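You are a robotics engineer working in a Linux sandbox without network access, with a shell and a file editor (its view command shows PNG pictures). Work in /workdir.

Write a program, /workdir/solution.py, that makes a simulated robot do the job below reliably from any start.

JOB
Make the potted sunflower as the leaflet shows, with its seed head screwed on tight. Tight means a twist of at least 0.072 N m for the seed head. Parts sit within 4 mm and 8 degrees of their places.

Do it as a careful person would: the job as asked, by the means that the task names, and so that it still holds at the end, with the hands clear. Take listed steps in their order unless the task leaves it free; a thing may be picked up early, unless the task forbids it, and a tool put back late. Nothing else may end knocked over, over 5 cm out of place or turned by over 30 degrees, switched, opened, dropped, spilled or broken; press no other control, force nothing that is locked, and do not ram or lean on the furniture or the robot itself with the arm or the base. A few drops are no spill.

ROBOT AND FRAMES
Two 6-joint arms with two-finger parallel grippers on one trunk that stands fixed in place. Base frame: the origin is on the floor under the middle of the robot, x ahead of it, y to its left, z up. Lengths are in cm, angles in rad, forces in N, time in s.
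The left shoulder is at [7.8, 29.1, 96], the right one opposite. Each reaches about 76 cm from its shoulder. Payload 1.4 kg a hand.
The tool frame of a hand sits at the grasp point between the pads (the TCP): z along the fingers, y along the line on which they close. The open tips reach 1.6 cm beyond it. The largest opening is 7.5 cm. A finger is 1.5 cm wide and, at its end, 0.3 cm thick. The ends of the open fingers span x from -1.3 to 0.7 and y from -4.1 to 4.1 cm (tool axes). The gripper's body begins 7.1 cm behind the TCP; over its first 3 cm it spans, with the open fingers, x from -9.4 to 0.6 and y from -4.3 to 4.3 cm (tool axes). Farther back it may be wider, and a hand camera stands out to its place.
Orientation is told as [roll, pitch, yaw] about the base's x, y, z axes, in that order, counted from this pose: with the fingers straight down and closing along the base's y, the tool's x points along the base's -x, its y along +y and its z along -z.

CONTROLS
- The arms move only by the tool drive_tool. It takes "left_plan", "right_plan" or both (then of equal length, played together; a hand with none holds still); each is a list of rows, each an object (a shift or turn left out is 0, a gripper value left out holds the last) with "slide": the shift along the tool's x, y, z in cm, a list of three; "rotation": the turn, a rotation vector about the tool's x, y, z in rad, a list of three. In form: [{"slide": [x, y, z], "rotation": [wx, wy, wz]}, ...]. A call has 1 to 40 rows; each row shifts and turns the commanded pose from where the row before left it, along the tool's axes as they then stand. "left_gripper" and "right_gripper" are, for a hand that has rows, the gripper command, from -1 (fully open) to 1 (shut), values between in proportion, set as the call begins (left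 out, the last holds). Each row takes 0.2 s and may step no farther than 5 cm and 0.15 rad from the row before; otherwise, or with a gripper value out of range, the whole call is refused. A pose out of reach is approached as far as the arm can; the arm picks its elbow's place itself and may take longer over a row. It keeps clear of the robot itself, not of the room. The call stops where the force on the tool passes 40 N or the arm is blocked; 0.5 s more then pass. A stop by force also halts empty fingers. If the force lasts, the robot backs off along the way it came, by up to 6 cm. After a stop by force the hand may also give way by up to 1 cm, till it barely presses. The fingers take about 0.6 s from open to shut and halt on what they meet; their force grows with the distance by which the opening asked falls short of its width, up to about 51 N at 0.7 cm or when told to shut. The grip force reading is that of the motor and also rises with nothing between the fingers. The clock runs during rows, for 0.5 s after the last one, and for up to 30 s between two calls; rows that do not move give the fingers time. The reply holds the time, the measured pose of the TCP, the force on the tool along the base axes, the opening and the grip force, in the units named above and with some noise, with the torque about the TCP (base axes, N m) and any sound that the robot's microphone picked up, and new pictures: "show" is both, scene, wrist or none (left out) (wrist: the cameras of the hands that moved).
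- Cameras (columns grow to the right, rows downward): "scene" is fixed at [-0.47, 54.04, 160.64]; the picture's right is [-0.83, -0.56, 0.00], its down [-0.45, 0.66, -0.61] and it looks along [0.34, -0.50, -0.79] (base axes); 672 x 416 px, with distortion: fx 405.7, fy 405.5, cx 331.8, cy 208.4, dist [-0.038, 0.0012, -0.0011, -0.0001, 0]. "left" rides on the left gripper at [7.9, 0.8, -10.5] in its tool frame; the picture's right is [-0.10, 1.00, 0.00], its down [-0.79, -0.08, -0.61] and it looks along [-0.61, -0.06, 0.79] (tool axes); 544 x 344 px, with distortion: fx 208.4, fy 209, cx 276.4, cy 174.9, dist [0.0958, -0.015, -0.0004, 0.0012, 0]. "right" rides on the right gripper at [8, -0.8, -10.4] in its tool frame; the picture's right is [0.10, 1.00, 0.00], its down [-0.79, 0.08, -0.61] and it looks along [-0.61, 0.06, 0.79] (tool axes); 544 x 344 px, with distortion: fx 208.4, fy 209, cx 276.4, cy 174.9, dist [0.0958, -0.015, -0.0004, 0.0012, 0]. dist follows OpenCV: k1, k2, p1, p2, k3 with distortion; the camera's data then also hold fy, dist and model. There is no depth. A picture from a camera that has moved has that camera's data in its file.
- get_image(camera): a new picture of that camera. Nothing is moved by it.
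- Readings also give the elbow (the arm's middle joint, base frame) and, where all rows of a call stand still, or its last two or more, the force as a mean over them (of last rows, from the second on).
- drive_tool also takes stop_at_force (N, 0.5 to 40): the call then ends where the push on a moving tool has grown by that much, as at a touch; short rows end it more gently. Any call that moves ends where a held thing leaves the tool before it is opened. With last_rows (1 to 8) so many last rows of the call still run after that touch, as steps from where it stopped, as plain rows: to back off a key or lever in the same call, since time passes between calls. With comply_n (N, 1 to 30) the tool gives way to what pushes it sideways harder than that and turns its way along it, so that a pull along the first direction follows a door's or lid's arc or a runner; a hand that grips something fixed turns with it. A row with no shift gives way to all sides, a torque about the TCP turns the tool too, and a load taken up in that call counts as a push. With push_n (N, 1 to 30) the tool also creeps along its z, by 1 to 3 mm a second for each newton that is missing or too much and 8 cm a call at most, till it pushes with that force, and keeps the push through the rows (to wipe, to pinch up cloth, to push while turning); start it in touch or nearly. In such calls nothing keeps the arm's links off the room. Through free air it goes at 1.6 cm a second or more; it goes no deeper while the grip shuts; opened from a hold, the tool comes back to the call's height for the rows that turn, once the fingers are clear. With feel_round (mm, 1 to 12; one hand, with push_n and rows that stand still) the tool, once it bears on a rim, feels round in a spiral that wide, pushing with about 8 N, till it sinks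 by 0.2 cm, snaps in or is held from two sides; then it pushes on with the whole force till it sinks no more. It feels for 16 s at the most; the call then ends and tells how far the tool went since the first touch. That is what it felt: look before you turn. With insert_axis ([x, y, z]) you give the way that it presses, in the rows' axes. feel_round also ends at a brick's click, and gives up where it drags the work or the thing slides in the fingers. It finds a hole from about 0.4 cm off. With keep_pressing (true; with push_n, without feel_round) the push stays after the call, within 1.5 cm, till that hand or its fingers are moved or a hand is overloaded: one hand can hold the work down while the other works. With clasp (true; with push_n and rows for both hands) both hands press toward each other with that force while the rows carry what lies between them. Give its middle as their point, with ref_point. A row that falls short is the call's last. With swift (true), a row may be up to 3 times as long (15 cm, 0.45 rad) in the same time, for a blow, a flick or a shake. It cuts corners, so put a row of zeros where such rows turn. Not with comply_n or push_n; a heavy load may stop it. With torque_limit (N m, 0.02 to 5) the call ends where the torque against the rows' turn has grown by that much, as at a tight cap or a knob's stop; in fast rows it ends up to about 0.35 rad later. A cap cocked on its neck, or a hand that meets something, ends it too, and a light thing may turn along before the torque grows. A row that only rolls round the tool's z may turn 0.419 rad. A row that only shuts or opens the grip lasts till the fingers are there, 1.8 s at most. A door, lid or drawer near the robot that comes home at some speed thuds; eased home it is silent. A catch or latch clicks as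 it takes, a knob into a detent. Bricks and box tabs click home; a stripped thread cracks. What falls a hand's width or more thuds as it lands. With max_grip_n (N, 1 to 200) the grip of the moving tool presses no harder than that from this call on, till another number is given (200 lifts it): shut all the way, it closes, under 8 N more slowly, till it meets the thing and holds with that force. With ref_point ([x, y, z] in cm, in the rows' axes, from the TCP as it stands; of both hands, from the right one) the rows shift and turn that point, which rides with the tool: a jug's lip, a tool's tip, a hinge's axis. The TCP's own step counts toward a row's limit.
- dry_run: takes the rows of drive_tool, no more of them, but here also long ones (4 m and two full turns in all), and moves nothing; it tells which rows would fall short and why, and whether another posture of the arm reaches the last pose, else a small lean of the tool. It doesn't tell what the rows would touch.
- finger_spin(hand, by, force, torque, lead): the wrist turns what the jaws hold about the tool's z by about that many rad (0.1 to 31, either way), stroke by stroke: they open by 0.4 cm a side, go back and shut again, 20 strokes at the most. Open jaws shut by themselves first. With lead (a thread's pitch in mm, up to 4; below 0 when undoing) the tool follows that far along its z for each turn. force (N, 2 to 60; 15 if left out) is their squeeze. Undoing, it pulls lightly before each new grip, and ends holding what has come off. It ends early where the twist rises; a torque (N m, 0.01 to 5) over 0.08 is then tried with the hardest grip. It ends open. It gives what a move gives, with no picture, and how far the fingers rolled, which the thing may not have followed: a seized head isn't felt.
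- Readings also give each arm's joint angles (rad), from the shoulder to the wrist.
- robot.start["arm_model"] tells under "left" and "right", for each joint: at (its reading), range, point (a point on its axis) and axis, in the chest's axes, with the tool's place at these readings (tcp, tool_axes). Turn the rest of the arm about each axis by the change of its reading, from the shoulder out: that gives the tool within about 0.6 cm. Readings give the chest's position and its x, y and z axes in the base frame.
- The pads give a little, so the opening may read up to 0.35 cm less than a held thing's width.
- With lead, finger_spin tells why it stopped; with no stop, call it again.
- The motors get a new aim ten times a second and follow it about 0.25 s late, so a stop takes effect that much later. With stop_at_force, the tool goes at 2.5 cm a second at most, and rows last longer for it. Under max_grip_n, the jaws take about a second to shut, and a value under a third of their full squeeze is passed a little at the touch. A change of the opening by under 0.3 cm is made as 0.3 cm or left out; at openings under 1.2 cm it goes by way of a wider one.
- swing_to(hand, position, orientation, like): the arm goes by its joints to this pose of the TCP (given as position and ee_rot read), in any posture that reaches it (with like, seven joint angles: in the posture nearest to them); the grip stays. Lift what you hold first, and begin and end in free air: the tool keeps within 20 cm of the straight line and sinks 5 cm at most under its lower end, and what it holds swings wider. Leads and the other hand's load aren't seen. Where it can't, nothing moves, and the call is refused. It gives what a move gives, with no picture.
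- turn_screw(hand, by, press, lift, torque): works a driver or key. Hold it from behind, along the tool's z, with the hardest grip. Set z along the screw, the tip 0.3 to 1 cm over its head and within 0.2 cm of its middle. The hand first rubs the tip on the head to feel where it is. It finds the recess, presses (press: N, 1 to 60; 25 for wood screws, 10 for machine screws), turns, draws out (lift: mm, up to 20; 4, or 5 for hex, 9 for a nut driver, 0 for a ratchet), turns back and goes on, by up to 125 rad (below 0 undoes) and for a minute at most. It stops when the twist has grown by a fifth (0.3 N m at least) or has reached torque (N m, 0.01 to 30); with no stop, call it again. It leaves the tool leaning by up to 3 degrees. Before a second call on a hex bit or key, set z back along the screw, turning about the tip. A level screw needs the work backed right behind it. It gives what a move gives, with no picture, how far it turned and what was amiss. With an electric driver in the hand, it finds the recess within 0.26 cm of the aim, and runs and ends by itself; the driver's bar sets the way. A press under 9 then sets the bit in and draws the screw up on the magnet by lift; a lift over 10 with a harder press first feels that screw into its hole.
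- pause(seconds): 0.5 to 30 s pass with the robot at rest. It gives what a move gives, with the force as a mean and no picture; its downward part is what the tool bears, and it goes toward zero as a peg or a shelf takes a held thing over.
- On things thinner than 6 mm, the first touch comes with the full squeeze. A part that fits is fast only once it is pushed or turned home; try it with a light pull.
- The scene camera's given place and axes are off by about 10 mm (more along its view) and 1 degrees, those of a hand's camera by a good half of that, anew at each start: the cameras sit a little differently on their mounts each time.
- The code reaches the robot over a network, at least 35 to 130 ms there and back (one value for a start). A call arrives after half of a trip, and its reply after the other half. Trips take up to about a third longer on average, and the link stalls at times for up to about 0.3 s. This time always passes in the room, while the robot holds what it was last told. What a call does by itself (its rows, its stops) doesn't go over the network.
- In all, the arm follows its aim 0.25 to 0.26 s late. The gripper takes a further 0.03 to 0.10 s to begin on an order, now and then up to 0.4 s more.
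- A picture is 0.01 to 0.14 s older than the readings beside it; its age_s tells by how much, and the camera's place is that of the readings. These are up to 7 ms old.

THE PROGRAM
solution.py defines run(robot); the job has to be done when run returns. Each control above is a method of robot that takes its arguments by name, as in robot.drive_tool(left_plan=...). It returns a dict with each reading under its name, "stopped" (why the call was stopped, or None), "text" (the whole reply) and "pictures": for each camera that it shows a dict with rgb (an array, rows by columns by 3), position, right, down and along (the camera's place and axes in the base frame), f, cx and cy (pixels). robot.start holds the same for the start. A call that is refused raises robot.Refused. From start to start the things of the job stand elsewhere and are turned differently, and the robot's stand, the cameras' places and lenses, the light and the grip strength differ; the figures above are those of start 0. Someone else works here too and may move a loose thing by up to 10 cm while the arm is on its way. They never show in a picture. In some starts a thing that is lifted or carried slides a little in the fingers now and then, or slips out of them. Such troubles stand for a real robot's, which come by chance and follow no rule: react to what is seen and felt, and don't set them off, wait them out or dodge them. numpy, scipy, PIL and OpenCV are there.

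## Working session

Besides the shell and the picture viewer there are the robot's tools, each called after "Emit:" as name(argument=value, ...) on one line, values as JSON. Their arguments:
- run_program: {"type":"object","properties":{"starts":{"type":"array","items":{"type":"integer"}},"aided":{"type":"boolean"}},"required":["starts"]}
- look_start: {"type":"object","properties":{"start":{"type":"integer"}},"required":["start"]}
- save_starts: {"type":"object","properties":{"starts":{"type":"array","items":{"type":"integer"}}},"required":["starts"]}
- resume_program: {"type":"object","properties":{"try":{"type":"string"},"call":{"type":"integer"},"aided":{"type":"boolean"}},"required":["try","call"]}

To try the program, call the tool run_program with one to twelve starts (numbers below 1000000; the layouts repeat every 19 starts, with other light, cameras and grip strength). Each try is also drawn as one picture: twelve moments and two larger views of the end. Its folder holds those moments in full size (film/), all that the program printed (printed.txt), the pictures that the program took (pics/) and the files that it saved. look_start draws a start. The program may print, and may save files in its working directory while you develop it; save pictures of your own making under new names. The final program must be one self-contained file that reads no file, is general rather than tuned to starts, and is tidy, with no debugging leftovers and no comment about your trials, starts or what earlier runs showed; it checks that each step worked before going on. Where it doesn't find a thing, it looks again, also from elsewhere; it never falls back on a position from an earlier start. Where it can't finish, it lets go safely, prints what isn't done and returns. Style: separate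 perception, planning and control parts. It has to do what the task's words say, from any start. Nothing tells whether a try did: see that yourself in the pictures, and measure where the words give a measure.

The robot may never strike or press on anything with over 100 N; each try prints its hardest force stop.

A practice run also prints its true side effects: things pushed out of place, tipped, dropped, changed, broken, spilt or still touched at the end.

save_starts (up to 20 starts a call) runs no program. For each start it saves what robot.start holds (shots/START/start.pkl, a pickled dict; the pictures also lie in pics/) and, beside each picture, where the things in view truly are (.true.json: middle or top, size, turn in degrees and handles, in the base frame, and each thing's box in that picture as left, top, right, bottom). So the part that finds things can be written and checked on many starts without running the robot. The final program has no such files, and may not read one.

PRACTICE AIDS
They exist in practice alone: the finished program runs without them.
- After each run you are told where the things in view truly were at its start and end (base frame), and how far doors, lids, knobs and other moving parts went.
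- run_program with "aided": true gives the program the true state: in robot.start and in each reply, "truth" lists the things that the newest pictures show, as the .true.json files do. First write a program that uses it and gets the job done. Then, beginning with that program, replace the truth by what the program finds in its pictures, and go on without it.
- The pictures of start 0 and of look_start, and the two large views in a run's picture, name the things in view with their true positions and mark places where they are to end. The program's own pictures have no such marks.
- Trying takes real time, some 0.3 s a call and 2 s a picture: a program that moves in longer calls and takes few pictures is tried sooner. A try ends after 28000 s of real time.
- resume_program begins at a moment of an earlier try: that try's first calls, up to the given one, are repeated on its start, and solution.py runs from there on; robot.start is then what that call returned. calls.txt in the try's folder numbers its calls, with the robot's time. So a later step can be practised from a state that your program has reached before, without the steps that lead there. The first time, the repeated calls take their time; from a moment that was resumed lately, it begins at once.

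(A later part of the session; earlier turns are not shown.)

Emit:
run_program(starts=[0,1,2,3,4,5], aided=true)

```text
start 0: the program ran to its end; ended at 136 s after 82 calls; force stops 0; side effects: sun stem is still touched; picture: runs/019_start0/film.png
truly, at the start (base frame, cm): plaster-filled flower pot middle [53.8, 5.6, 79.4], turned 78.0 degrees; sunflower stem middle [49.2, -27.7, 85.6], turned -81.0 degrees; leaf pair middle [41.5, -31.4, 76.9], turned -75.0 degrees; calyx middle [46.3, 27.9, 76.4], turned -73.0 degrees; large petal ring middle [33.9, 37.6, 76.6], turned 8.0 degrees; small petal ring middle [42.6, -14.9, 76.6], turned 26.0 degrees; seed head middle [33.6, 19.8, 76.7], turned 76.0 degrees; petal board middle [40.9, 30.8, 75.7], turned -92.0 degrees; stem board middle [43.3, -19.5, 76.7], turned -81.0 degrees; glue gun plug middle [30.8, -50.0, 60.0], turned -90.0 degrees
truly, at the end (base frame, cm): plaster-filled flower pot middle [40.0, 1.2, 79.9], turned 106.0 degrees; sunflower stem middle [39.7, 1.0, 95.0], turned -3.0 degrees; leaf pair middle [41.5, -31.4, 76.9], turned -75.0 degrees; calyx middle [46.3, 27.9, 76.4], turned -73.0 degrees; large petal ring middle [33.9, 37.6, 76.6], turned 8.0 degrees; small petal ring middle [42.6, -14.9, 76.6], turned 26.0 degrees; seed head middle [33.6, 19.8, 76.7], turned 76.0 degrees; stem board middle [43.3, -19.5, 76.7], turned -81.0 degrees; petal board middle [40.9, 30.8, 75.7], turned -92.0 degrees; sunflower leaflet middle [74.4, 5.7, 87.0], turned -89.0 degrees
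step 0 done: call 15 clock [16.5] cpu 5
spot [39.3   1.37 75.  ]
step 1 done: call 22 clock [58.9] cpu 0
step 2 done: call 28 clock [80.5] cpu 0
take stem right 4.4 0.9
  pick [-1.52  0.08  0.08]
  pick [0.14 0.08 0.11]
line 42 [-2.09 -0.84] 1.74 [-0.02  0.03  0.01]
line 45 [-0.97 -0.52] 2.19 [-0.03  0.02  0.  ]
line 48 [-1.   -0.47] 2.2 [-0.02  0.03  0.  ]
line 51 [-1.   -0.42] 2.18 [-0.03  0.04 -0.  ]
line 54 [-1.   -0.44] 2.13 [-0.01  0.03  0.  ]
line 57 [-1.   -0.51] 2.14 [-0.02  0.04  0.01]
line 60 [-0.99 -0.54] 2.14 [-0.02  0.04  0.01]
line 63 [-1.05 -0.49] 2.12 [-0.02  0.04  0.01]
line 66 [-1.06 -0.6 ] 2.11 [-0.03  0.04  0.  ]
  ! 67 stopped in row 4 (right hand): the arm was blocked; the commanded pose is now the measured one []
line 69 [-1.02 -0.7 ] 2.14 [-0.03  0.04  0.01]
line 72 [-1.09 -0.59] 2.11 [-0.02  0.05 -0.01]
line 75 [-0.97 -0.54] 2.15 [-0.02  0.04 -0.01]
line 78 [-0.96 -0.55] 2.16 [-0.03  0.03  0.  ]
line 81 [-0.92 -0.53] 2.16 [-0.02  0.03  0.01]
  File "solution.py", line 1500, in run
    t = _time.process_time(); step()
                              ~~~~^^
  File "solution.py", line 1372, in plant_stem
    self.line_up(arm, POT, SOIL_HEIGHT, 0.15)
    ~~~~~~~~~~~~^^^^^^^^^^^^^^^^^^^^^^^^^^^^^
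  File "solution.py", line 1345, in line_up
    raise Trouble("the part could not be lined up")
<run_path>.Trouble: the part could not be lined up

start 1: the program ran to its end; ended at 367 s after 305 calls; force stops 0; side effects: none; picture: runs/019_start1/film.png
truly, at the start (base frame, cm): plaster-filled flower pot middle [55.5, 7.5, 79.4], turned 14.0 degrees; sunflower stem middle [54.0, -25.0, 85.6], turned -87.0 degrees; leaf pair middle [39.2, -27.2, 76.7], turned -59.0 degrees; calyx middle [37.2, 34.0, 76.2], turned 30.0 degrees; large petal ring middle [50.3, 32.1, 76.7], turned 103.0 degrees; small petal ring middle [53.9, -18.3, 76.6], turned 0.0 degrees; seed head middle [37.2, 18.7, 76.6], turned -43.0 degrees; glue gun plug middle [35.8, -50.0, 60.0], turned -90.0 degrees; petal board middle [47.2, 30.5, 75.7], turned -90.0 degrees; stem board middle [49.1, -16.3, 76.7], turned -87.0 degrees
truly, at the end (base frame, cm): plaster-filled flower pot middle [43.8, 4.3, 79.4], turned 17.0 degrees; sunflower stem middle [43.8, 4.3, 90.4], turned -73.0 degrees; leaf pair middle [43.8, 4.3, 90.2], turned -36.0 degrees; calyx middle [37.2, 34.0, 76.2], turned 30.0 degrees; large petal ring middle [50.3, 32.1, 76.7], turned 103.0 degrees; small petal ring middle [54.0, -18.2, 76.6], turned 0.0 degrees; seed head middle [37.2, 18.7, 76.6], turned -43.0 degrees; petal board middle [47.2, 30.5, 75.7], turned -90.0 degrees; green floral tape roll middle [66.0, 44.5, 75.6], turned -90.0 degrees; spare glue stick middle [62.5, 57.0, 75.3], turned -86.0 degrees; stem board middle [49.1, -16.2, 76.7], turned -87.0 degrees; pliers middle [69.8, 54.8, 75.8], turned -80.0 degrees
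4 -0.  ]
line 98 [0.07 0.09] 0.55 [ 0.01 -0.02 -0.  ]
line 106 [ 0.06 -0.01] 0.58 [ 0.01 -0.02 -0.  ]
line 116 [ 0.05 -0.04] 0.61 [ 0.02 -0.02 -0.  ]
line 123 [ 0.03 -0.01] 0.62 [ 0.02 -0.01 -0.  ]
dip 14.5 [-0.01  0.02 14.3 ] [-0.01 -0.01] [ 0.7 -0.4  0. ]
line 129 [-0.03  0.03] 0.28 [ 0.02 -0.    0.  ]
dip 14.5 [-0.02 -0.03 14.55] [-0.   -0.01] [0.3 0.4 0.3]
line 135 [-0.08 -0.01] 0.21 [0.02 0.   0.  ]
line 138 [-0.1   0.05] 0.55 [0.03 0.   0.  ]
line 146 [-0.05 -0.03] 0.56 [0.02 0.01 0.  ]
line 153 [-0.04  0.  ] 0.57 [0.02 0.01 0.  ]
dip 14.5 [-0.01 -0.06 14.26] [ 0.   -0.01] [-0.8 -0.3  1.1]
line 159 [-0.02  0.05] -0.01 [0.03 0.02 0.  ]
line 162 [-0.22  0.15] 0.42 [ 0.02 -0.01 -0.  ]
line 172 [-0.14  0.14] 0.49 [ 0.01 -0.01 -0.  ]
line 177 [-0.07  0.03] 0.55 [ 0.01 -0.02 -0.  ]
line 186 [0.03 0.06] 0.57 [ 0.   -0.02 -0.  ]
line 192 [-0.03  0.08] 0.62 [ 0.   -0.01 -0.  ]
line 199 [-0.01  0.03] 0.68 [ 0.   -0.01 -0.  ]
dip 14.5 [ 0.01 -0.05 14.34] [ 0.01 -0.  ] [-1.4 -1.1 -1.2]
line 205 [-0.14 -0.07] 0.21 [ 0.   -0.02 -0.  ]
line 208 [-0.15 -0.08] 0.3 [-0.01 -0.01 -0.  ]
line 218 [0.02 0.04] 0.27 [-0.   -0.02 -0.  ]
dip 14.5 [-0.02  0.12 14.76] [0. 0.] [-1.3  0.3  0.7]
line 224 [ 0.2  -0.03] 0.79 [-0.01 -0.02 -0.  ]
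line 234 [0.11 0.  ] 0.87 [-0.   -0.01 -0.  ]
line 244 [ 0.07 -0.02] 0.99 [ 0.   -0.01 -0.  ]
line 251 [ 0.06 -0.05] 1.03 [-0.   -0.01 -0.  ]
line 255 [-0.02  0.02] 1.04 [ 0. -0. -0.]
dip 14.5 [-0.1  -0.06 14.65] [0.01 0.  ] [-0.3 -1.3  0.6]
line 261 [-0.1   0.17] 0.52 [ 0.  0. -0.]
line 269 [ 0.04 -0.01] 0.56 [-0.   -0.01  0.  ]
dip 14.5 [ 0.09  0.01 14.44] [0.01 0.  ] [-0.9 -1.3 -0.5]
line 275 [-0.   -0.23] 0.27 [-0.01 -0.01  0.  ]
line 278 [-0.01 -0.22] 0.39 [-0.01 -0.01  0.  ]
line 282 [ 0.04 -0.05] 0.34 [ 0.   -0.01  0.  ]
line 285 [-0.04  0.03] 0.37 [ 0.01 -0.01 -0.  ]
dip 14.5 [-0.04  0.04 14.2 ] [ 0.01 -0.  ] [-0.7  0.   0.1]
check leaf pair [-0.04 -0.07  8.84] 80.59 [ 0.01 -0.  ] [0.81 0.84 0.87]
step 4 done: call 297 clock [354.0] cpu 10
take calyx left 2.8 0.5
  pick [-0.64 -0.32 -1.65]
  pick [ 0.14  0.06 -0.19]
    arm = self.bring(kind, (0.5, 0.6, 0.7))
  File "solution.py", line 1402, in bring
    arm = self.take(kind, pitches, points, np.arange(0, 6.28, 0.15))
  File "solution.py", line 1289, in take
    self.pick(arm, kind, grip)
    ~~~~~~~~~^^^^^^^^^^^^^^^^^
  File "solution.py", line 1272, in pick
    raise Trouble(f"the fingers did not close on the {kind.name}")
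<run_path>.Trouble: the fingers did not close on the calyx

start 2: the program ran to its end; ended at 80 s after 29 calls; force stops 0; side effects: none; picture: runs/019_start2/film.png
truly, at the start (base frame, cm): plaster-filled flower pot middle [42.7, -10.3, 79.4], turned -105.0 degrees; sunflower stem middle [37.7, -43.9, 85.6], turned -102.0 degrees; leaf pair middle [27.6, -27.8, 76.9], turned 61.0 degrees; calyx middle [37.1, 10.6, 76.4], turned -87.0 degrees; large petal ring middle [34.5, 30.5, 76.6], turned -123.0 degrees; small petal ring middle [42.2, -36.3, 76.6], turned 1.0 degrees; seed head middle [27.9, 3.7, 76.4], turned -139.0 degrees; petal board middle [32.2, 18.9, 75.7], turned -87.0 degrees; stem board middle [35.1, -34.2, 76.7], turned -102.0 degrees; sunflower leaflet middle [63.3, -9.9, 87.0], turned -86.0 degrees; green floral tape roll middle [51.0, 29.5, 75.6], turned -90.0 degrees
truly, at the end (base frame, cm): plaster-filled flower pot middle [38.1, -10.1, 79.4], turned -129.0 degrees; sunflower stem middle [37.7, -43.9, 85.6], turned -102.0 degrees; leaf pair middle [27.6, -27.8, 76.9], turned 61.0 degrees; calyx middle [37.1, 10.6, 76.4], turned -87.0 degrees; large petal ring middle [34.5, 30.5, 76.6], turned -123.0 degrees; small petal ring middle [42.2, -36.3, 76.6], turned 1.0 degrees; seed head middle [27.9, 3.7, 76.4], turned -139.0 degrees; stem board middle [35.1, -34.2, 76.7], turned -102.0 degrees; petal board middle [32.2, 18.9, 75.7], turned -87.0 degrees; spare glue stick middle [47.5, 42.0, 75.3], turned -86.0 degrees; green floral tape roll middle [51.0, 29.5, 75.6], turned -90.0 degrees; pliers middle [54.8, 39.8, 75.8], turned -80.0 degrees
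step 0 done: call 15 clock [17.4] cpu 5
spot [34.   -5.65 75.  ]
step 1 done: call 22 clock [56.3] cpu 0
step 2 done: call 28 clock [77.5] cpu 0
take stem right 4.3 0.9
  File "solution.py", line 1259, in pick
    self.go_to(arm, shifted(pose @ grip, 4.5 * backing))
    ~~~~~~~~~~^^^^^^^^^^^^^^^^^^^^^^^^^^^^^^^^^^^^^^^^^^
  File "solution.py", line 1182, in go_to
    self.go(arm, q[0] if room[0] > -1 else None)
    ~~~~~~~^^^^^^^^^^^^^^^^^^^^^^^^^^^^^^^^^^^^^
  File "solution.py", line 1176, in go
    raise Trouble(f"the {arm.name} arm has no room where it is needed")
<run_path>.Trouble: the right arm has no room where it is needed

start 3: the program ran to its end; ended at 355 s after 252 calls; force stops 0; side effects: sun calyx on the floor; sun outer is still touched; picture: runs/019_start3/film.png
truly, at the start (base frame, cm): plaster-filled flower pot middle [50.0, -3.7, 79.4], turned 121.0 degrees; sunflower stem middle [48.1, -41.5, 85.6], turned -100.0 degrees; leaf pair middle [38.6, -22.7, 76.9], turned -123.0 degrees; calyx middle [48.7, 16.0, 76.4], turned -82.0 degrees; large petal ring middle [35.3, 31.3, 76.6], turned -159.0 degrees; small petal ring middle [52.9, -28.2, 76.6], turned 168.0 degrees; seed head middle [35.2, 17.4, 76.7], turned 108.0 degrees; stem board middle [45.3, -31.8, 76.7], turned -100.0 degrees; petal board middle [43.1, 23.8, 75.7], turned -82.0 degrees; spare glue stick middle [57.5, 47.0, 75.3], turned -86.0 degrees; glue gun plug middle [30.8, -60.0, 60.0], turned -90.0 degrees
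truly, at the end (base frame, cm): plaster-filled flower pot middle [45.5, 5.1, 80.0], turned -142.0 degrees; sunflower stem middle [47.8, -4.8, 75.8], turned -39.0 degrees; leaf pair middle [40.7, -7.0, 76.3], turned 91.0 degrees; large petal ring middle [35.6, 31.3, 76.7], turned -159.0 degrees; small petal ring middle [52.9, -28.2, 76.6], turned 168.0 degrees; seed head middle [35.3, 17.5, 76.7], turned 107.0 degrees; petal board middle [43.2, 23.9, 75.7], turned -83.0 degrees; green floral tape roll middle [61.0, 34.5, 75.6], turned -90.0 degrees; spare glue stick middle [57.5, 47.0, 75.3], turned -86.0 degrees; pliers middle [64.8, 44.8, 75.8], turned -80.0 degrees; stem board middle [45.3, -31.8, 76.7], turned -100.0 degrees
.66 [ 0.   -0.    0.01]
line 50 [0.04 0.35] 0.69 [ 0.   -0.01  0.01]
line 53 [ 0.11 -0.01] 0.78 [-0.01 -0.01  0.01]
stem 0.0 [-0.7   0.41  7.69] [ 0.01 -0.02] [-2.1 -3.   4.7]
stem 0.12 [-0.7   0.2   7.55] [0.04 0.  ] [-5.2 -4.3  4.9]
stem -0.24 [-0.81  0.32  7.39] [0.05 0.02] [-4.8 -5.9  4.9]
check stem [ 0.  0. -0.] 79.88 [0.06 0.05] [0.19 0.  ]
step 3 done: call 71 clock [138.1] cpu 2
take leaf pair right 4.2 0.7
  pick [-0.22 -0.04 -1.65]
  pick [-0.07 -0.06 -0.03]
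line 85 [ 0.22 -0.03] 0.98 [-0.06  0.05 -0.  ]
line 88 [ 0.16 -0.09] 0.78 [-0.01 -0.    0.  ]
line 96 [0.07 0.08] 0.88 [-0. -0.  0.]
dip 19.6 [ 0.16 -0.07 18.81] [0.06 0.05] [-1.6 -1.9 -1. ]
line 102 [0.87 0.96] 0.56 [ 0.   -0.04  0.  ]
line 105 [ 0.09 -0.19] 1.48 [-0.  0. -0.]
line 108 [-0.2  -0.02] 0.7 [ 0.   -0.01  0.  ]
line 118 [ 0.01 -0.02] 0.71 [-0.01 -0.03  0.  ]
dip 14.5 [ 0.06  0.58 13.7 ] [0.05 0.12] [-0.6 -0.6 -0.1]
check leaf pair [-0.03  0.13  9.69] 80.6 [0.05 0.11] [0.12 0.01 0.04]
step 4 done: call 130 clock [217.9] cpu 3
take calyx left 4.0 0.7
  pick [-0.18  0.14 -1.69]
  pick [-0.17  0.16  0.15]
line 144 [ 0.1  -0.36] 1.29 [-0.12 -0.    0.  ]
line 147 [ 0.02 -0.09] 0.68 [-0.01 -0.01  0.  ]
line 156 [-0.13  0.02] 0.77 [ 0.   -0.01  0.  ]
line 166 [-0.07 -0.17] 0.65 [-0.01 -0.02  0.  ]
line 169 [-0.05 -0.1 ] 0.7 [-0.   -0.02  0.  ]
line 174 [-0.11 -0.05] 0.78 [ 0.   -0.02  0.  ]
line 184 [-0.09  0.04] 0.86 [ 0.01 -0.03  0.  ]
line 193 [-0.1 -0.1] 0.87 [ 0.01 -0.03  0.  ]
line 202 [-0.05 -0.07] 0.84 [ 0.02 -0.04  0.  ]
line 212 [-0.1  -0.03] 0.91 [ 0.02 -0.04  0.  ]
line 222 [-0.03  0.04] 0.81 [ 0.03 -0.04  0.  ]
dip 19.6 [-0.21 -0.15 18.86] [-0.01  0.09] [0.  0.6 0.7]
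check calyx [-0.11  0.04 16.04] 80.6 [-0.01  0.09] [0.   0.   0.02 0.01]
  ~ 234 heard: thud, thud
step 5 done: call 234 clock [338.7] cpu 4
take large petal ring left 3.9 0.5
  pick [-0.34  0.03 -1.53]
  pick [-0.45  0.01 -0.41]
  pick [-0.47  0.02 -0.41]
  pick [-0.47  0.02 -0.41]
  pick [-0.47  0.01 -0.42]
  pick [-0.45  0.   -0.41]
  pick [-0.44 -0.01 -0.39]
    arm = self.bring(kind, (0.5, 0.6, 0.7))
  File "solution.py", line 1402, in bring
    arm = self.take(kind, pitches, points, np.arange(0, 6.28, 0.15))
  File "solution.py", line 1289, in take
    self.pick(arm, kind, grip)
    ~~~~~~~~~^^^^^^^^^^^^^^^^^
  File "solution.py", line 1269, in pick
    raise Trouble(f"the fingers could not be brought round the {kind.name}")
<run_path>.Trouble: the fingers could not be brought round the large petal ring

start 4: the program ran to its end; ended at 257 s after 165 calls; force stops 0; side effects: sun outer is still touched; picture: runs/019_start4/film.png
truly, at the start (base frame, cm): plaster-filled flower pot middle [38.2, 4.3, 79.4], turned -103.0 degrees; sunflower stem middle [40.5, -28.5, 85.6], turned -88.0 degrees; leaf pair middle [22.4, -10.5, 76.1], turned 99.0 degrees; calyx middle [40.0, 18.4, 76.4], turned -16.0 degrees; large petal ring middle [37.0, 42.7, 76.6], turned 92.0 degrees; small petal ring middle [36.3, -19.3, 76.6], turned 11.0 degrees; seed head middle [23.9, 36.0, 76.5], turned 95.0 degrees; stem board middle [35.7, -19.6, 76.7], turned -88.0 degrees; tan rubber band middle [60.1, -45.1, 75.1]; white stamen bunch middle [64.9, -42.7, 75.7], turned -90.0 degrees; petal board middle [34.6, 31.0, 75.7], turned -89.0 degrees; green stem wire middle [63.9, -48.1, 75.1], turned -90.0 degrees; green pipe cleaner middle [72.6, -33.2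, 75.3]; small lilac petal middle [69.5, -36.2, 76.3], turned -90.0 degrees; large lilac petal middle [71.2, -45.7, 76.6], turned -91.0 degrees; lilac offcut middle [75.8, -31.5, 75.5], turned -90.0 degrees
truly, at the end (base frame, cm): plaster-filled flower pot middle [38.2, 4.3, 79.4], turned -103.0 degrees; sunflower stem middle [38.2, 4.3, 90.4], turned -13.0 degrees; leaf pair middle [38.2, 4.4, 90.2], turned 162.0 degrees; calyx middle [38.2, 4.4, 95.7], turned -41.0 degrees; large petal ring middle [37.5, 42.7, 76.8], turned 102.0 degrees; small petal ring middle [36.3, -19.3, 76.6], turned 11.0 degrees; seed head middle [24.0, 36.0, 76.5], turned 96.0 degrees; petal board middle [34.8, 31.0, 75.7], turned -89.0 degrees; green floral tape roll middle [51.0, 44.5, 75.6], turned -90.0 degrees; spare glue stick middle [47.5, 57.0, 75.3], turned -86.0 degrees; pliers middle [54.8, 54.8, 75.8], turned -80.0 degrees; stem board middle [35.7, -19.6, 76.7], turned -88.0 degrees; yellow pipe cleaner flower middle [60.3, 38.1, 76.9], turned -86.0 degrees; pink pipe cleaner flower middle [60.8, 28.0, 76.9], turned -84.0 degrees; desk lamp middle [71.4, 52.5, 97.8], turned -62.0 degrees; tan rubber band middle [60.1, -45.1, 75.1]
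step 0 done: call 16 clock [19.7] cpu 5
step 1 done: call 16 clock [19.7] cpu 0
step 2 done: call 22 clock [46.7] cpu 0
take stem right 4.4 0.9
  pick [-1.66  0.17  0.07]
  pick [0.07 0.09 0.13]
line 36 [-0.01  0.28] 1.7 [ 0.01 -0.02  0.01]
line 39 [-0.29 -0.11] 0.88 [-0.03  0.01  0.  ]
line 45 [-0.03 -0.09] 0.72 [-0.03 -0.    0.  ]
stem 0.0 [ 0.26 -0.05  8.01] [ 0.01 -0.04] [-2.6 -1.9  5.6]
stem 0.12 [ 0.13 -0.    6.96] [ 0.02 -0.04] [ 0.2  0.9 -0.5]
check stem [0. 0. 0.] 80.74 [ 0.01 -0.01] [0.96 0.91]
step 3 done: call 60 clock [105.0] cpu 2
take leaf pair left 2.9 0.7
  pick [-0.32 -0.15 -1.67]
  pick [-0.25  0.18 -0.02]
line 75 [-0.28  0.39] 2.28 [ 0.04 -0.01 -0.  ]
line 78 [ 0.32 -0.11] 0.83 [ 0.02 -0.02 -0.  ]
line 83 [0.09 0.04] 0.96 [ 0.03 -0.01 -0.  ]
dip 19.6 [ 0.03  0.04 18.88] [ 0.01 -0.01] [-0.6 -0.1  0.3]
line 89 [ 0.14 -0.  ] 0.75 [-0.01 -0.06 -0.  ]
line 92 [ 0.03 -0.22] 0.74 [ 0.01 -0.   -0.  ]
line 96 [ 0.05 -0.06] 0.81 [ 0.01 -0.01 -0.  ]
line 100 [ 0. -0.] 0.94 [0.01 0.01 0.  ]
dip 14.5 [ 0.01 -0.   13.5 ] [-0.   -0.01] [-0.9  0.8 -0.4]
check leaf pair [-0.03  0.01  8.68] 80.6 [-0.01 -0.  ] [0.95 0.78 0.8 ]
step 4 done: call 112 clock [180.4] cpu 3
take calyx left 3.9 0.6
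  pick [-0.15 -0.02 -1.62]
  pick [-0.36 -0.07  0.05]
  pick [-0.01  0.02 -0.  ]
line 128 [ 0.02 -0.19] 1.96 [0.03 0.   0.  ]
line 131 [ 0.1  -0.01] 0.92 [-0.   -0.01 -0.  ]
line 135 [0.02 0.02] 0.95 [0. 0. 0.]
dip 19.6 [ 0.04 -0.04 19.05] [ 0.   -0.02] [-0.8  1.1  0.3]
check calyx [ 0.05 -0.03 14.66] 80.6 [ 0.01 -0.01] [0.86 0.72 0.78 0.74]
step 5 done: call 147 clock [239.6] cpu 2
take large petal ring left 4.0 0.7
  pick [-0.06  0.14 -1.71]
  pick [-0.11  0.23 -0.33]
  pick [-0.12  0.21 -0.32]
  pick [-0.1   0.13 -0.38]
  pick [-0.08  0.09 -0.42]
  pick [-0.09  0.08 -0.42]
  pick [-0.09  0.09 -0.43]
    arm = self.bring(kind, (0.5, 0.6, 0.7))
  File "solution.py", line 1402, in bring
    arm = self.take(kind, pitches, points, np.arange(0, 6.28, 0.15))
  File "solution.py", line 1289, in take
    self.pick(arm, kind, grip)
    ~~~~~~~~~^^^^^^^^^^^^^^^^^
  File "solution.py", line 1269, in pick
    raise Trouble(f"the fingers could not be brought round the {kind.name}")
<run_path>.Trouble: the fingers could not be brought round the large petal ring

start 5: the program ran to its end; ended at 126 s after 71 calls; force stops 0; side effects: sun stem is still touched; picture: runs/019_start5/film.png
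truly, at the start (base frame, cm): plaster-filled flower pot middle [43.0, -4.0, 79.4], turned 20.0 degrees; sunflower stem middle [38.0, -39.6, 85.6], turned -83.0 degrees; leaf pair middle [30.0, -30.2, 76.9], turned 178.0 degrees; calyx middle [24.4, 19.4, 76.4], turned -32.0 degrees; large petal ring middle [37.3, 28.3, 76.7], turned 175.0 degrees; small petal ring middle [23.1, -21.0, 76.6], turned 107.0 degrees; seed head middle [26.1, 5.7, 76.4], turned -126.0 degrees; petal board middle [33.3, 20.5, 75.7], turned -90.0 degrees; stem board middle [32.4, -31.2, 76.7], turned -83.0 degrees; sunflower leaflet middle [63.6, -4.9, 87.0], turned -86.0 degrees; green floral tape roll middle [51.0, 34.5, 75.6], turned -90.0 degrees
truly, at the end (base frame, cm): plaster-filled flower pot middle [39.5, -2.2, 79.4], turned 13.0 degrees; sunflower stem middle [40.2, -1.8, 92.1], turned -85.0 degrees; leaf pair middle [30.0, -30.2, 76.9], turned 178.0 degrees; calyx middle [24.4, 19.4, 76.4], turned -32.0 degrees; large petal ring middle [37.3, 28.3, 76.7], turned 175.0 degrees; small petal ring middle [23.1, -21.0, 76.6], turned 107.0 degrees; seed head middle [26.1, 5.7, 76.4], turned -126.0 degrees; petal board middle [33.3, 20.5, 75.7], turned -90.0 degrees; sunflower leaflet middle [63.6, -4.9, 87.0], turned -86.0 degrees; green floral tape roll middle [51.0, 34.5, 75.6], turned -90.0 degrees; stem board middle [32.4, -31.2, 76.7], turned -83.0 degrees; pink pipe cleaner flower middle [60.8, 18.0, 76.9], turned -84.0 degrees; yellow pipe cleaner flower middle [60.4, 28.1, 76.9], turned -86.0 degrees; spare glue stick middle [47.5, 47.0, 75.3], turned -86.0 degrees; pliers middle [54.8, 44.8, 75.8], turned -80.0 degrees
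step 0 done: call 15 clock [16.8] cpu 5
spot [39.   -2.08 75.  ]
step 1 done: call 22 clock [54.1] cpu 0
step 2 done: call 28 clock [76.0] cpu 0
take stem right 4.2 0.9
  pick [-1.75  0.15  0.12]
  pick [-0.4  -0.1  -0.11]
  pick [-0.07  0.05  0.01]
line 44 [ 0.33 -0.1 ] 2.2 [ 0.01 -0.01 -0.01]
line 47 [-0.26 -0.12] 1.16 [ 0.    0.01 -0.01]
line 50 [-0.22 -0.  ] 0.51 [ 0.01 -0.01 -0.  ]
line 56 [-0.12 -0.1 ] 0.49 [ 0.01 -0.01 -0.01]
stem 0.0 [0.19 0.11 8.17] [0.01 0.02] [-2.4 -2.1  5.2]
stem 0.12 [0.22 0.11 8.18] [0.04 0.03] [-1.9 -1.8  5.2]
stem -0.24 [ 0.03 -0.    8.08] [0.04 0.03] [-2.2 -1.8  4.4]
stem 0.4 [0.19 0.13 7.58] [0.04 0.02] [-1.7  0.9  2.6]
stem -0.56 [ 0.01 -0.04  7.6 ] [0.07 0.03] [-1.2 -1.7  0.5]
Traceback (most recent call last):
  File "solution.py", line 1500, in run
    t = _time.process_time(); step()
                              ~~~~^^
  File "solution.py", line 1382, in plant_stem
    raise Trouble("the stem would not go into the pot")
<run_path>.Trouble: the stem would not go into the pot
```

```bash
cd /workdir/dev; wc -l *.py; cat p0_head.py
```

```text
    30 base0.py
    86 base1.py
    72 base2.py
    14 build.py
    22 cal.py
    25 cal2.py
    35 cal3.py
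    25 cam.py
    58 fing.py
    25 fitkin.py
    35 kin0.py
    99 lib.py
    33 old_tmp.py
    28 ortho.py
   165 p0_head.py
    37 p2_shapes.py
   189 p3_vision.py
   235 p4_scene.py
   246 p5_control.py
   268 p6_plan.py
   279 p7_job.py
    36 reg.py
    24 reg2.py
    16 reg3.py
    24 res.py
   106 sfm.py
    78 shim.py
    59 shp.py
    22 t.py
     8 t2.py
    18 t_creep.py
    17 tile.py
     8 x1.py
    27 x_cal.py
  2449 total
"""Builds the potted sunflower: stem, leaf pair, calyx, large ring, small ring, seed head.

Lengths are in cm and angles in rad, in the robot's base frame.  The file's parts are geometry,
shapes, perception (pictures to poses), control (moving the arms), planning (poses that are in
reach and clear of things) and the job itself.
"""
from dataclasses import dataclass
from itertools import product

import cv2
import numpy as np
from scipy.linalg import block_diag
from scipy.spatial.distance import cdist
from scipy.spatial.transform import Rotation


class Trouble(Exception):
    """A step of the job went wrong."""


# =============================================================================== geometry

UP = np.array([0.0, 0.0, 1.0])
FINGERS_DOWN = np.diag([-1.0, 1.0, -1.0])


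def length(v):
    return np.linalg.norm(v, axis=-1)


def unit(v):
    v = np.asarray(v, float)
    return v / np.maximum(length(v), 1e-12)[..., None]


def wrap(angle, period=2 * np.pi):
    return (angle + period / 2) % period - period / 2


def level(heading):
    """The horizontal unit vector(s) with this heading."""
    return np.stack([np.cos(heading), np.sin(heading), np.zeros_like(heading)], axis=-1)


def heading_of(v):
    return np.arctan2(v[..., 1], v[..., 0])


def angle_between(a, b):
    return np.arctan2(length(np.cross(a, b)), np.sum(np.multiply(a, b), axis=-1))


def turn(vector):
    return Rotation.from_rotvec(vector).as_matrix()


def turn_vector(matrix):
    return Rotation.from_matrix(matrix.reshape(-1, 3, 3)).as_rotvec().reshape(matrix.shape[:-1])


def turn_onto(a, b):
    """The smallest rotation that takes direction a to direction b."""
    return turn(unit(np.cross(a, b)) * angle_between(a, b))


def frame(rotation=np.eye(3), origin=(0.0, 0.0, 0.0)):
    """A 4 x 4 pose from its axes and origin."""
    pose = np.eye(4)
    pose[:3, :3], pose[:3, 3] = rotation, origin
    return pose


def inverse(pose):
    return np.linalg.inv(pose)


def apply(pose, points):
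    return np.asarray(points) @ np.swapaxes(pose[..., :3, :3], -1, -2) + (
        pose[..., None, :3, 3] if pose.ndim > 2 else pose[:3, 3])


def shifted(pose, shift):
    return frame(origin=shift) @ pose


def turned_about(pose, point, rotation):
    return frame(rotation, point - rotation @ point) @ pose


def upright(point, yaw=0.0):
    return frame(turn(UP * yaw), point)


def hand_frame(point, heading, pitch, roll=0.0):
    """A tool pose whose fingers are lifted from straight down by pitch, toward heading."""
    return frame(turn(UP * heading) @ turn([0, -pitch, 0]) @ FINGERS_DOWN @ turn(UP * roll), point)


def between(a, b, step=1.0, angle_step=0.06):
    """Poses along the straight way from a to b, without a and with b."""
    swing = turn_vector(b[:3, :3] @ a[:3, :3].T)
    shift = b[:3, 3] - a[:3, 3]
    count = max(1, int(np.ceil(max(length(shift) / step, length(swing) / angle_step))))
    return np.array([frame(turn(swing * s) @ a[:3, :3], a[:3, 3] + shift * s)
                     for s in np.arange(1, count + 1) / count])


class Chain:
    """The six turning joints of one arm, as the robot's arm model gives them."""

    JOINTS = [0, 1, 3, 4, 5, 6]

    def __init__(self, start, name):
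        model = start["arm_model"][name]
        chest = frame(np.transpose(start["chest axes"]), start["chest position"])
        self.rest = np.array(model["at"])[self.JOINTS]
        self.low, self.high = np.array(model["range"])[self.JOINTS].T
        self.points = apply(chest, np.array(model["point"])[self.JOINTS])
        self.axes = unit(np.array(model["axis"])[self.JOINTS] @ chest[:3, :3].T)
        self.cross = np.cross(np.eye(3), self.axes[:, None, :])
        tool = chest @ frame(np.transpose(model["tool_axes"]), model["tcp"])
        self.tool = frame(turn(turn_vector(tool[:3, :3])), tool[:3, 3])

    def links(self, q):
        """Tool poses and the joints' points and axes for joint angles of shape (..., 6)."""
        q = np.asarray(q, float)
        pose = np.broadcast_to(np.eye(4), q.shape[:-1] + (4, 4))
        points, axes = [], []
        for j, (point, axis, cross) in enumerate(zip(self.points, self.axes, self.cross)):
            points.append(pose[..., :3, :3] @ point + pose[..., :3, 3])
            axes.append(pose[..., :3, :3] @ axis)
            angle = (q[..., j] - self.rest[j])[..., None, None]
            rotation = np.eye(3) + np.sin(angle) * cross + (1 - np.cos(angle)) * (cross @ cross)
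            joint = np.zeros(pose.shape)
            joint[..., :3, :3], joint[..., :3, 3], joint[..., 3, 3] = rotation, point - rotation @ point, 1
            pose = pose @ joint
        return pose @ self.tool, np.stack(points, -2), np.stack(axes, -2)

    def forward(self, q):
        return self.links(q)[0]

    def linearised(self, q, goal):
        """The tool's miss of goal (shift, turn) and its Jacobian."""
        pose, points, axes = self.links(q)
        tip = pose[..., :3, 3]
        swing = turn_vector(goal[..., :3, :3] @ np.swapaxes(pose[..., :3, :3], -1, -2))
        jacobian = np.concatenate([np.cross(axes, tip[..., None, :] - points), axes], -1)
        return np.concatenate([goal[..., :3, 3] - tip, swing], -1), np.swapaxes(jacobian, -1, -2)

    def solve(self, goal, seed, low, high):
        """Joint angles within low and high for poses of shape (..., 4, 4), and which arrive."""
        scale = np.array([1, 1, 1, 20, 20, 20.0])
        q = np.broadcast_to(seed, goal.shape[:-2] + (6,))
        for _ in range(40):
            miss, jacobian = self.linearised(q, goal)
            miss, jacobian = miss * scale, jacobian * scale[:, None]
            if np.all(length(miss) < 0.002):
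                break
            back = np.swapaxes(jacobian, -1, -2)
            step = np.linalg.solve(back @ jacobian + 0.3 * np.eye(6), back @ miss[..., None])[..., 0]
            step /= np.maximum(1, np.abs(step).max(-1, keepdims=True) / 0.3)
            q = np.clip(q + step, low, high)
        return q, length(miss) < 0.05
```

```bash
cd /workdir/dev; cat p5_control.py
```

```text
# ================================================================================ control

FULL_OPENING = 7.5
DEAD_BAND = np.array([0.008, 0.018, 0.015, 0.012, 0.01, 0.01])    # friction lag of each joint
PLAY = np.array([0.0025, 0.0, 0.0, 0.0, 0.001, 0.001])             # half the slack of each gear
SAG = np.array([0.0, 0.005, 0.0, 0.018, 0.018, 0.0]) / 30          # bend for each cm of lever
JOINT_MARGIN = np.array([0.05, 0.05, 0.25, 0.045, 0.05, 0.05])
SHOULDER, WRIST = 1, [3, 4]


class Slipped(Trouble):
    """What a hand held has left its fingers."""


class Arm:
    """One arm: its readings, its calibration and the aim that its motors were last given."""

    def __init__(self, start, name):
        self.name = name
        self.side = 1 if name == "left" else -1
        self.chain = Chain(start, name)
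        self.base = self.chain.points[0]
        self.way = np.zeros(6)           # the way each joint was last driven
        self.read(start)
        self.aim = self.q.copy()
        self.bias = np.zeros(6)          # aim minus angle, friction aside
        self.stand = np.eye(4)           # where the arm truly stands, from where it should
        self.offsets = np.zeros(6)       # true joint angles minus their readings
        self.given_mount = inverse(self.chain.forward(self.q)) @ camera_frame(start["pictures"][name])
        self.mount = self.given_mount    # the camera, from the end of the chain
        self.grip = inverse(self.mount)  # the point between the pads, from the camera
        self.drift = np.eye(4)           # what the other arm's pictures add to this one's place
        self.errors = None               # the calibration that these stem from
        self.held_width = None

    def read(self, reply):
        """Takes in a reply; the finely read tool pose sharpens the rounded joint angles."""
        q = np.array(reply[self.name + "_joint angles"])[Chain.JOINTS]
        axes = Rotation.from_euler("xyz", reply[self.name + "_ee_rot"]).as_matrix() @ FINGERS_DOWN
        miss, jacobian = self.chain.linearised(q, frame(axes, reply[self.name + "_position"]))
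        weight = np.array([100, 100, 100, 2000, 2000, 2000.0])
        system = np.vstack([jacobian * weight[:, None], 1000 * np.eye(6)])
        self.q = q + np.linalg.lstsq(system, np.r_[miss * weight, np.zeros(6)], rcond=None)[0] - self.way * PLAY
        self.opening = reply[self.name + "_grip_width"]
        self.force = np.array(reply.get(self.name + "_mean force", reply[self.name + "_ft_force"]))
        self.moment = np.array(reply[self.name + "_moment"])

    def unread_turn(self, q):
        """How far the joints stand beyond their readings: offsets, and the bend under the hand's weight."""
        tool, points, axes = self.chain.links(q)
        levers = (tool @ [-4, 0, -9, 1])[..., None, :3] - points
        return self.offsets + SAG * np.sum(np.cross(UP, levers) * axes, -1)

    def camera_at(self, q):
        return self.drift @ self.stand @ self.chain.forward(q + self.unread_turn(q)) @ self.mount

    def pivots_at(self, q):
        return apply(self.stand, self.chain.links(q + self.offsets)[1])

    def levers(self, point):
        """How fast each joint moves a point that the hand carries."""
        return np.cross(self.chain.links(self.q + self.offsets)[2], point - self.pivots_at(self.q))

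    def pose_at(self, q):
        return self.camera_at(q) @ self.grip

    @property
    def pose(self):
        return self.pose_at(self.q)

    def heading_to(self, point):
        return heading_of(np.asarray(point) - self.base)

    def solve(self, poses, seed=None):
        """Joint readings that put the fingers at these poses, and which poses are in reach."""
        goal = inverse(self.drift @ self.stand) @ poses @ inverse(self.mount @ self.grip)
        seed = self.q if seed is None else seed
        shift = self.unread_turn(seed)
        q, arrived = self.chain.solve(goal, seed + shift, self.chain.low + JOINT_MARGIN + shift,
                                      self.chain.high - JOINT_MARGIN + shift)
        return q - self.unread_turn(q - shift), arrived

    def joints_for(self, poses):
        q, arrived = self.solve(poses)
        if not np.all(arrived):
            raise Trouble(f"a pose is out of the {self.name} arm's reach")
        return q

    def aims_for(self, path):
        """Motor aims that lead each joint by its friction lag along a path of joint angles."""
        aims, at, aim = [], self.q.copy(), self.aim.copy()
        for q in path:
            moves = np.abs(q - at) > np.where(np.sign(q - at) == self.way, 0.001, 0.003)
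            reverses = moves & (np.sign(q - at) != self.way)
            self.way = np.where(moves, np.sign(q - at), self.way)
            if not aims and reverses.any():
                aims.append(np.where(reverses, at + 0.7 * self.way * DEAD_BAND + self.bias, aim))
            aim = np.where(moves, q + self.way * DEAD_BAND + self.bias, aim)
            at = np.where(moves, q, at)
            aims.append(aim)
        return aims

    def rows_for(self, aims):
        """drive_tool rows that take the motors' aim through these joint angles."""
        poses = self.chain.forward(np.array([self.aim, *aims]))
        self.aim = np.array(aims[-1])
        return [{"slide": step[:3, 3].tolist(), "rotation": turn_vector(step[:3, :3]).tolist()}
                for step in inverse(poses[:-1]) @ poses[1:]]

    def within_row_limits(self, aims):
        """The same aims, with more put between those that lie too far apart for one row."""
        corners = np.array([self.aim, *aims])
        poses = self.chain.forward(corners)
        steps = inverse(poses[:-1]) @ poses[1:]
        size = np.maximum(length(steps[:, :3, 3]) / 4.6, length(turn_vector(steps[:, :3, :3])) / 0.14)
        return [a + (b - a) * k / (count + 1) for a, b, count in zip(corners, corners[1:], size.astype(int))
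                for k in range(1, count + 2)]

    def learn_lag(self):
        """After a move through free air, what a joint falls short by is added to its next aim."""
        seen = self.aim - self.q - self.way * DEAD_BAND
        if np.abs(seen).max() > 0.055:
            self.aim = self.q + self.way * DEAD_BAND + self.bias
        else:
            gain = np.where(np.abs(seen - self.bias) > 0.012, 0.9, 0.4) * np.abs(self.way)
            self.bias = np.clip(self.bias + gain * (seen - self.bias), -0.03, 0.03)

    @property
    def at_ease(self):
        """The aim at which friction holds every joint where it is."""
        return self.q + self.bias


class Body:
    """Sends the calls to the robot and keeps both arms up to date."""

    def __init__(self, robot):
        self.robot = robot
        self.left, self.right = Arm(robot.start, "left"), Arm(robot.start, "right")
        self.arms = (self.left, self.right)

    def other(self, arm):
        return self.right if arm is self.left else self.left

    def play(self, aims, rest=1, **options):
        """Plays lists of motor aims together, one row an aim; tells whether all rows were run."""
        aims = {arm: arm.within_row_limits(some) for arm, some in aims.items()}
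        count = max(map(len, aims.values())) + rest
        aims = {arm: some + [some[-1]] * (count - len(some)) for arm, some in aims.items()}
        for first in range(0, count, 40):
            plans = {arm.name + "_plan": arm.rows_for(some[first:first + 40]) for arm, some in aims.items()}
            reply = self.robot.drive_tool(**plans, **options)
            for arm in self.arms:
                arm.read(reply)
            for arm in aims if reply["stopped"] else ():
                arm.aim = arm.q.copy()
            for arm in self.arms:
                if arm.held_width is not None and (arm.opening < arm.held_width - 0.4
                                                   or "left the tool" in reply["text"]):
                    arm.held_width = None
                    raise Slipped(f"a part slipped out of the {arm.name} hand")
            if reply["stopped"] or "out of reach" in reply["text"]:
                return False
        return True

    def drive(self, paths, free=True, **options):
        """Follows paths of joint angles; a move through free air also teaches the joints' lag."""
        done = self.play({arm: arm.aims_for(path) for arm, path in paths.items()}, **options)
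        if done and free:
            for arm in paths:
                arm.learn_lag()
        return done

    def travel(self, routes, speed=3.0):
        """Moves by the joints through waypoints of joint angles, easing in and out."""
        paths = {}
        for arm, route in routes.items():
            corners = np.array([arm.q, *route])
            dense = np.vstack([np.linspace(a, b, 20, endpoint=False) for a, b in zip(corners, corners[1:])]
                              + [corners[-1]])
            steps = inverse(arm.chain.forward(dense[:-1])) @ arm.chain.forward(dense[1:])
            cost = np.maximum(length(steps[:, :3, 3]), 30 * length(turn_vector(steps[:, :3, :3])))
            along = np.r_[0, np.cumsum(cost + 1e-9)]
            count = int(np.ceil(1.5 * along[-1] / speed)) + 1
            share = np.arange(1, count + 1) / count
            share -= 0.6 * np.sin(2 * np.pi * share) / (2 * np.pi)
            paths[arm] = np.transpose([np.interp(share * along[-1], along, joint) for joint in dense.T])
        return self.drive(paths)

    def slide(self, arm, goal, speed=1.0, **options):
        """Moves the fingers in a straight line to goal."""
        return self.drive({arm: arm.joints_for(between(arm.pose, goal, speed))}, **options)

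    def trim(self, arm, point, shift, within, tries=8):
        """Moves a point that the hand carries by a small level shift.

        Only the two wrist joints move.  They stick and slip, so each try backs them off, the way
        that lifts the point, and lets them run up to the mark again.
        """
        carried, goal = apply(inverse(arm.pose), point), point + shift
        lead, way, still = np.zeros(6), np.zeros(6), arm.at_ease
        way[WRIST] = -np.sign(arm.levers(point)[WRIST, 2] + 1e-9)
        for attempt in range(tries):
            point = apply(arm.pose, carried)
            if length((goal - point)[:2]) < within * (1 + 0.12 * attempt):
                break
            levers, turns = arm.levers(point), np.zeros(6)
            turns[WRIST] = np.linalg.solve(levers[WRIST, :2].T, (goal - point)[:2])
            moves, mark = np.abs(turns) * length(levers) > 0.5 * within, arm.q + turns
            still[WRIST] = arm.at_ease[WRIST]
            self.play({arm: [np.where(moves, mark - way * (0.012 + DEAD_BAND) + arm.bias, still),
                             np.where(moves, mark + way * DEAD_BAND + arm.bias + lead, still)]})
            lead += 0.6 * moves * (mark - arm.q)
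            arm.way = np.where(moves, way, arm.way)

    @staticmethod
    def dip_drift(arm, point):
        """How far a carried point drifts sideways for each cm that the shoulder lowers it."""
        lever = arm.levers(point)[SHOULDER]
        return -lever / lever[2] * [1, 1, 0]

    def dip(self, arm, point, depth):
        """Lowers a carried point by the shoulder alone, on an arc that the other joints' friction keeps exact."""
        turns = np.linspace(0, -depth / arm.levers(point)[SHOULDER, 2], int(abs(depth) / 0.35) + 2)
        arm.way[SHOULDER] = np.sign(turns[-1])
        turns[1:] += arm.way[SHOULDER] * DEAD_BAND[SHOULDER]
        self.play({arm: list(arm.at_ease + np.outer(turns, np.eye(6)[SHOULDER]))})

    def ease(self, arm):
        """Takes back whatever the arm presses with."""
        self.play({arm: [arm.at_ease]})

    def set_opening(self, openings, squeeze=200):
        commands = {arm.name + "_gripper": float(np.clip(1 - 2 * opening / FULL_OPENING, -1, 1))
                    for arm, opening in openings.items()}
        for arm in openings:
            arm.held_width = None
        self.play({arm: [arm.aim] for arm in openings}, rest=3, max_grip_n=squeeze, **commands)

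    def look(self, arm):
        """A new picture, in which both hands are marked as hiding what lies behind them."""
        view = View(self.robot.get_image(camera=arm.name)["pictures"][arm.name], arm)
        view.hide(arm.grip, fingers(arm.opening) + [PALM])
        other = self.other(arm)
        view.hide(inverse(view.camera) @ other.pose, fingers(other.opening) + HAND_BODY)
        return view
```

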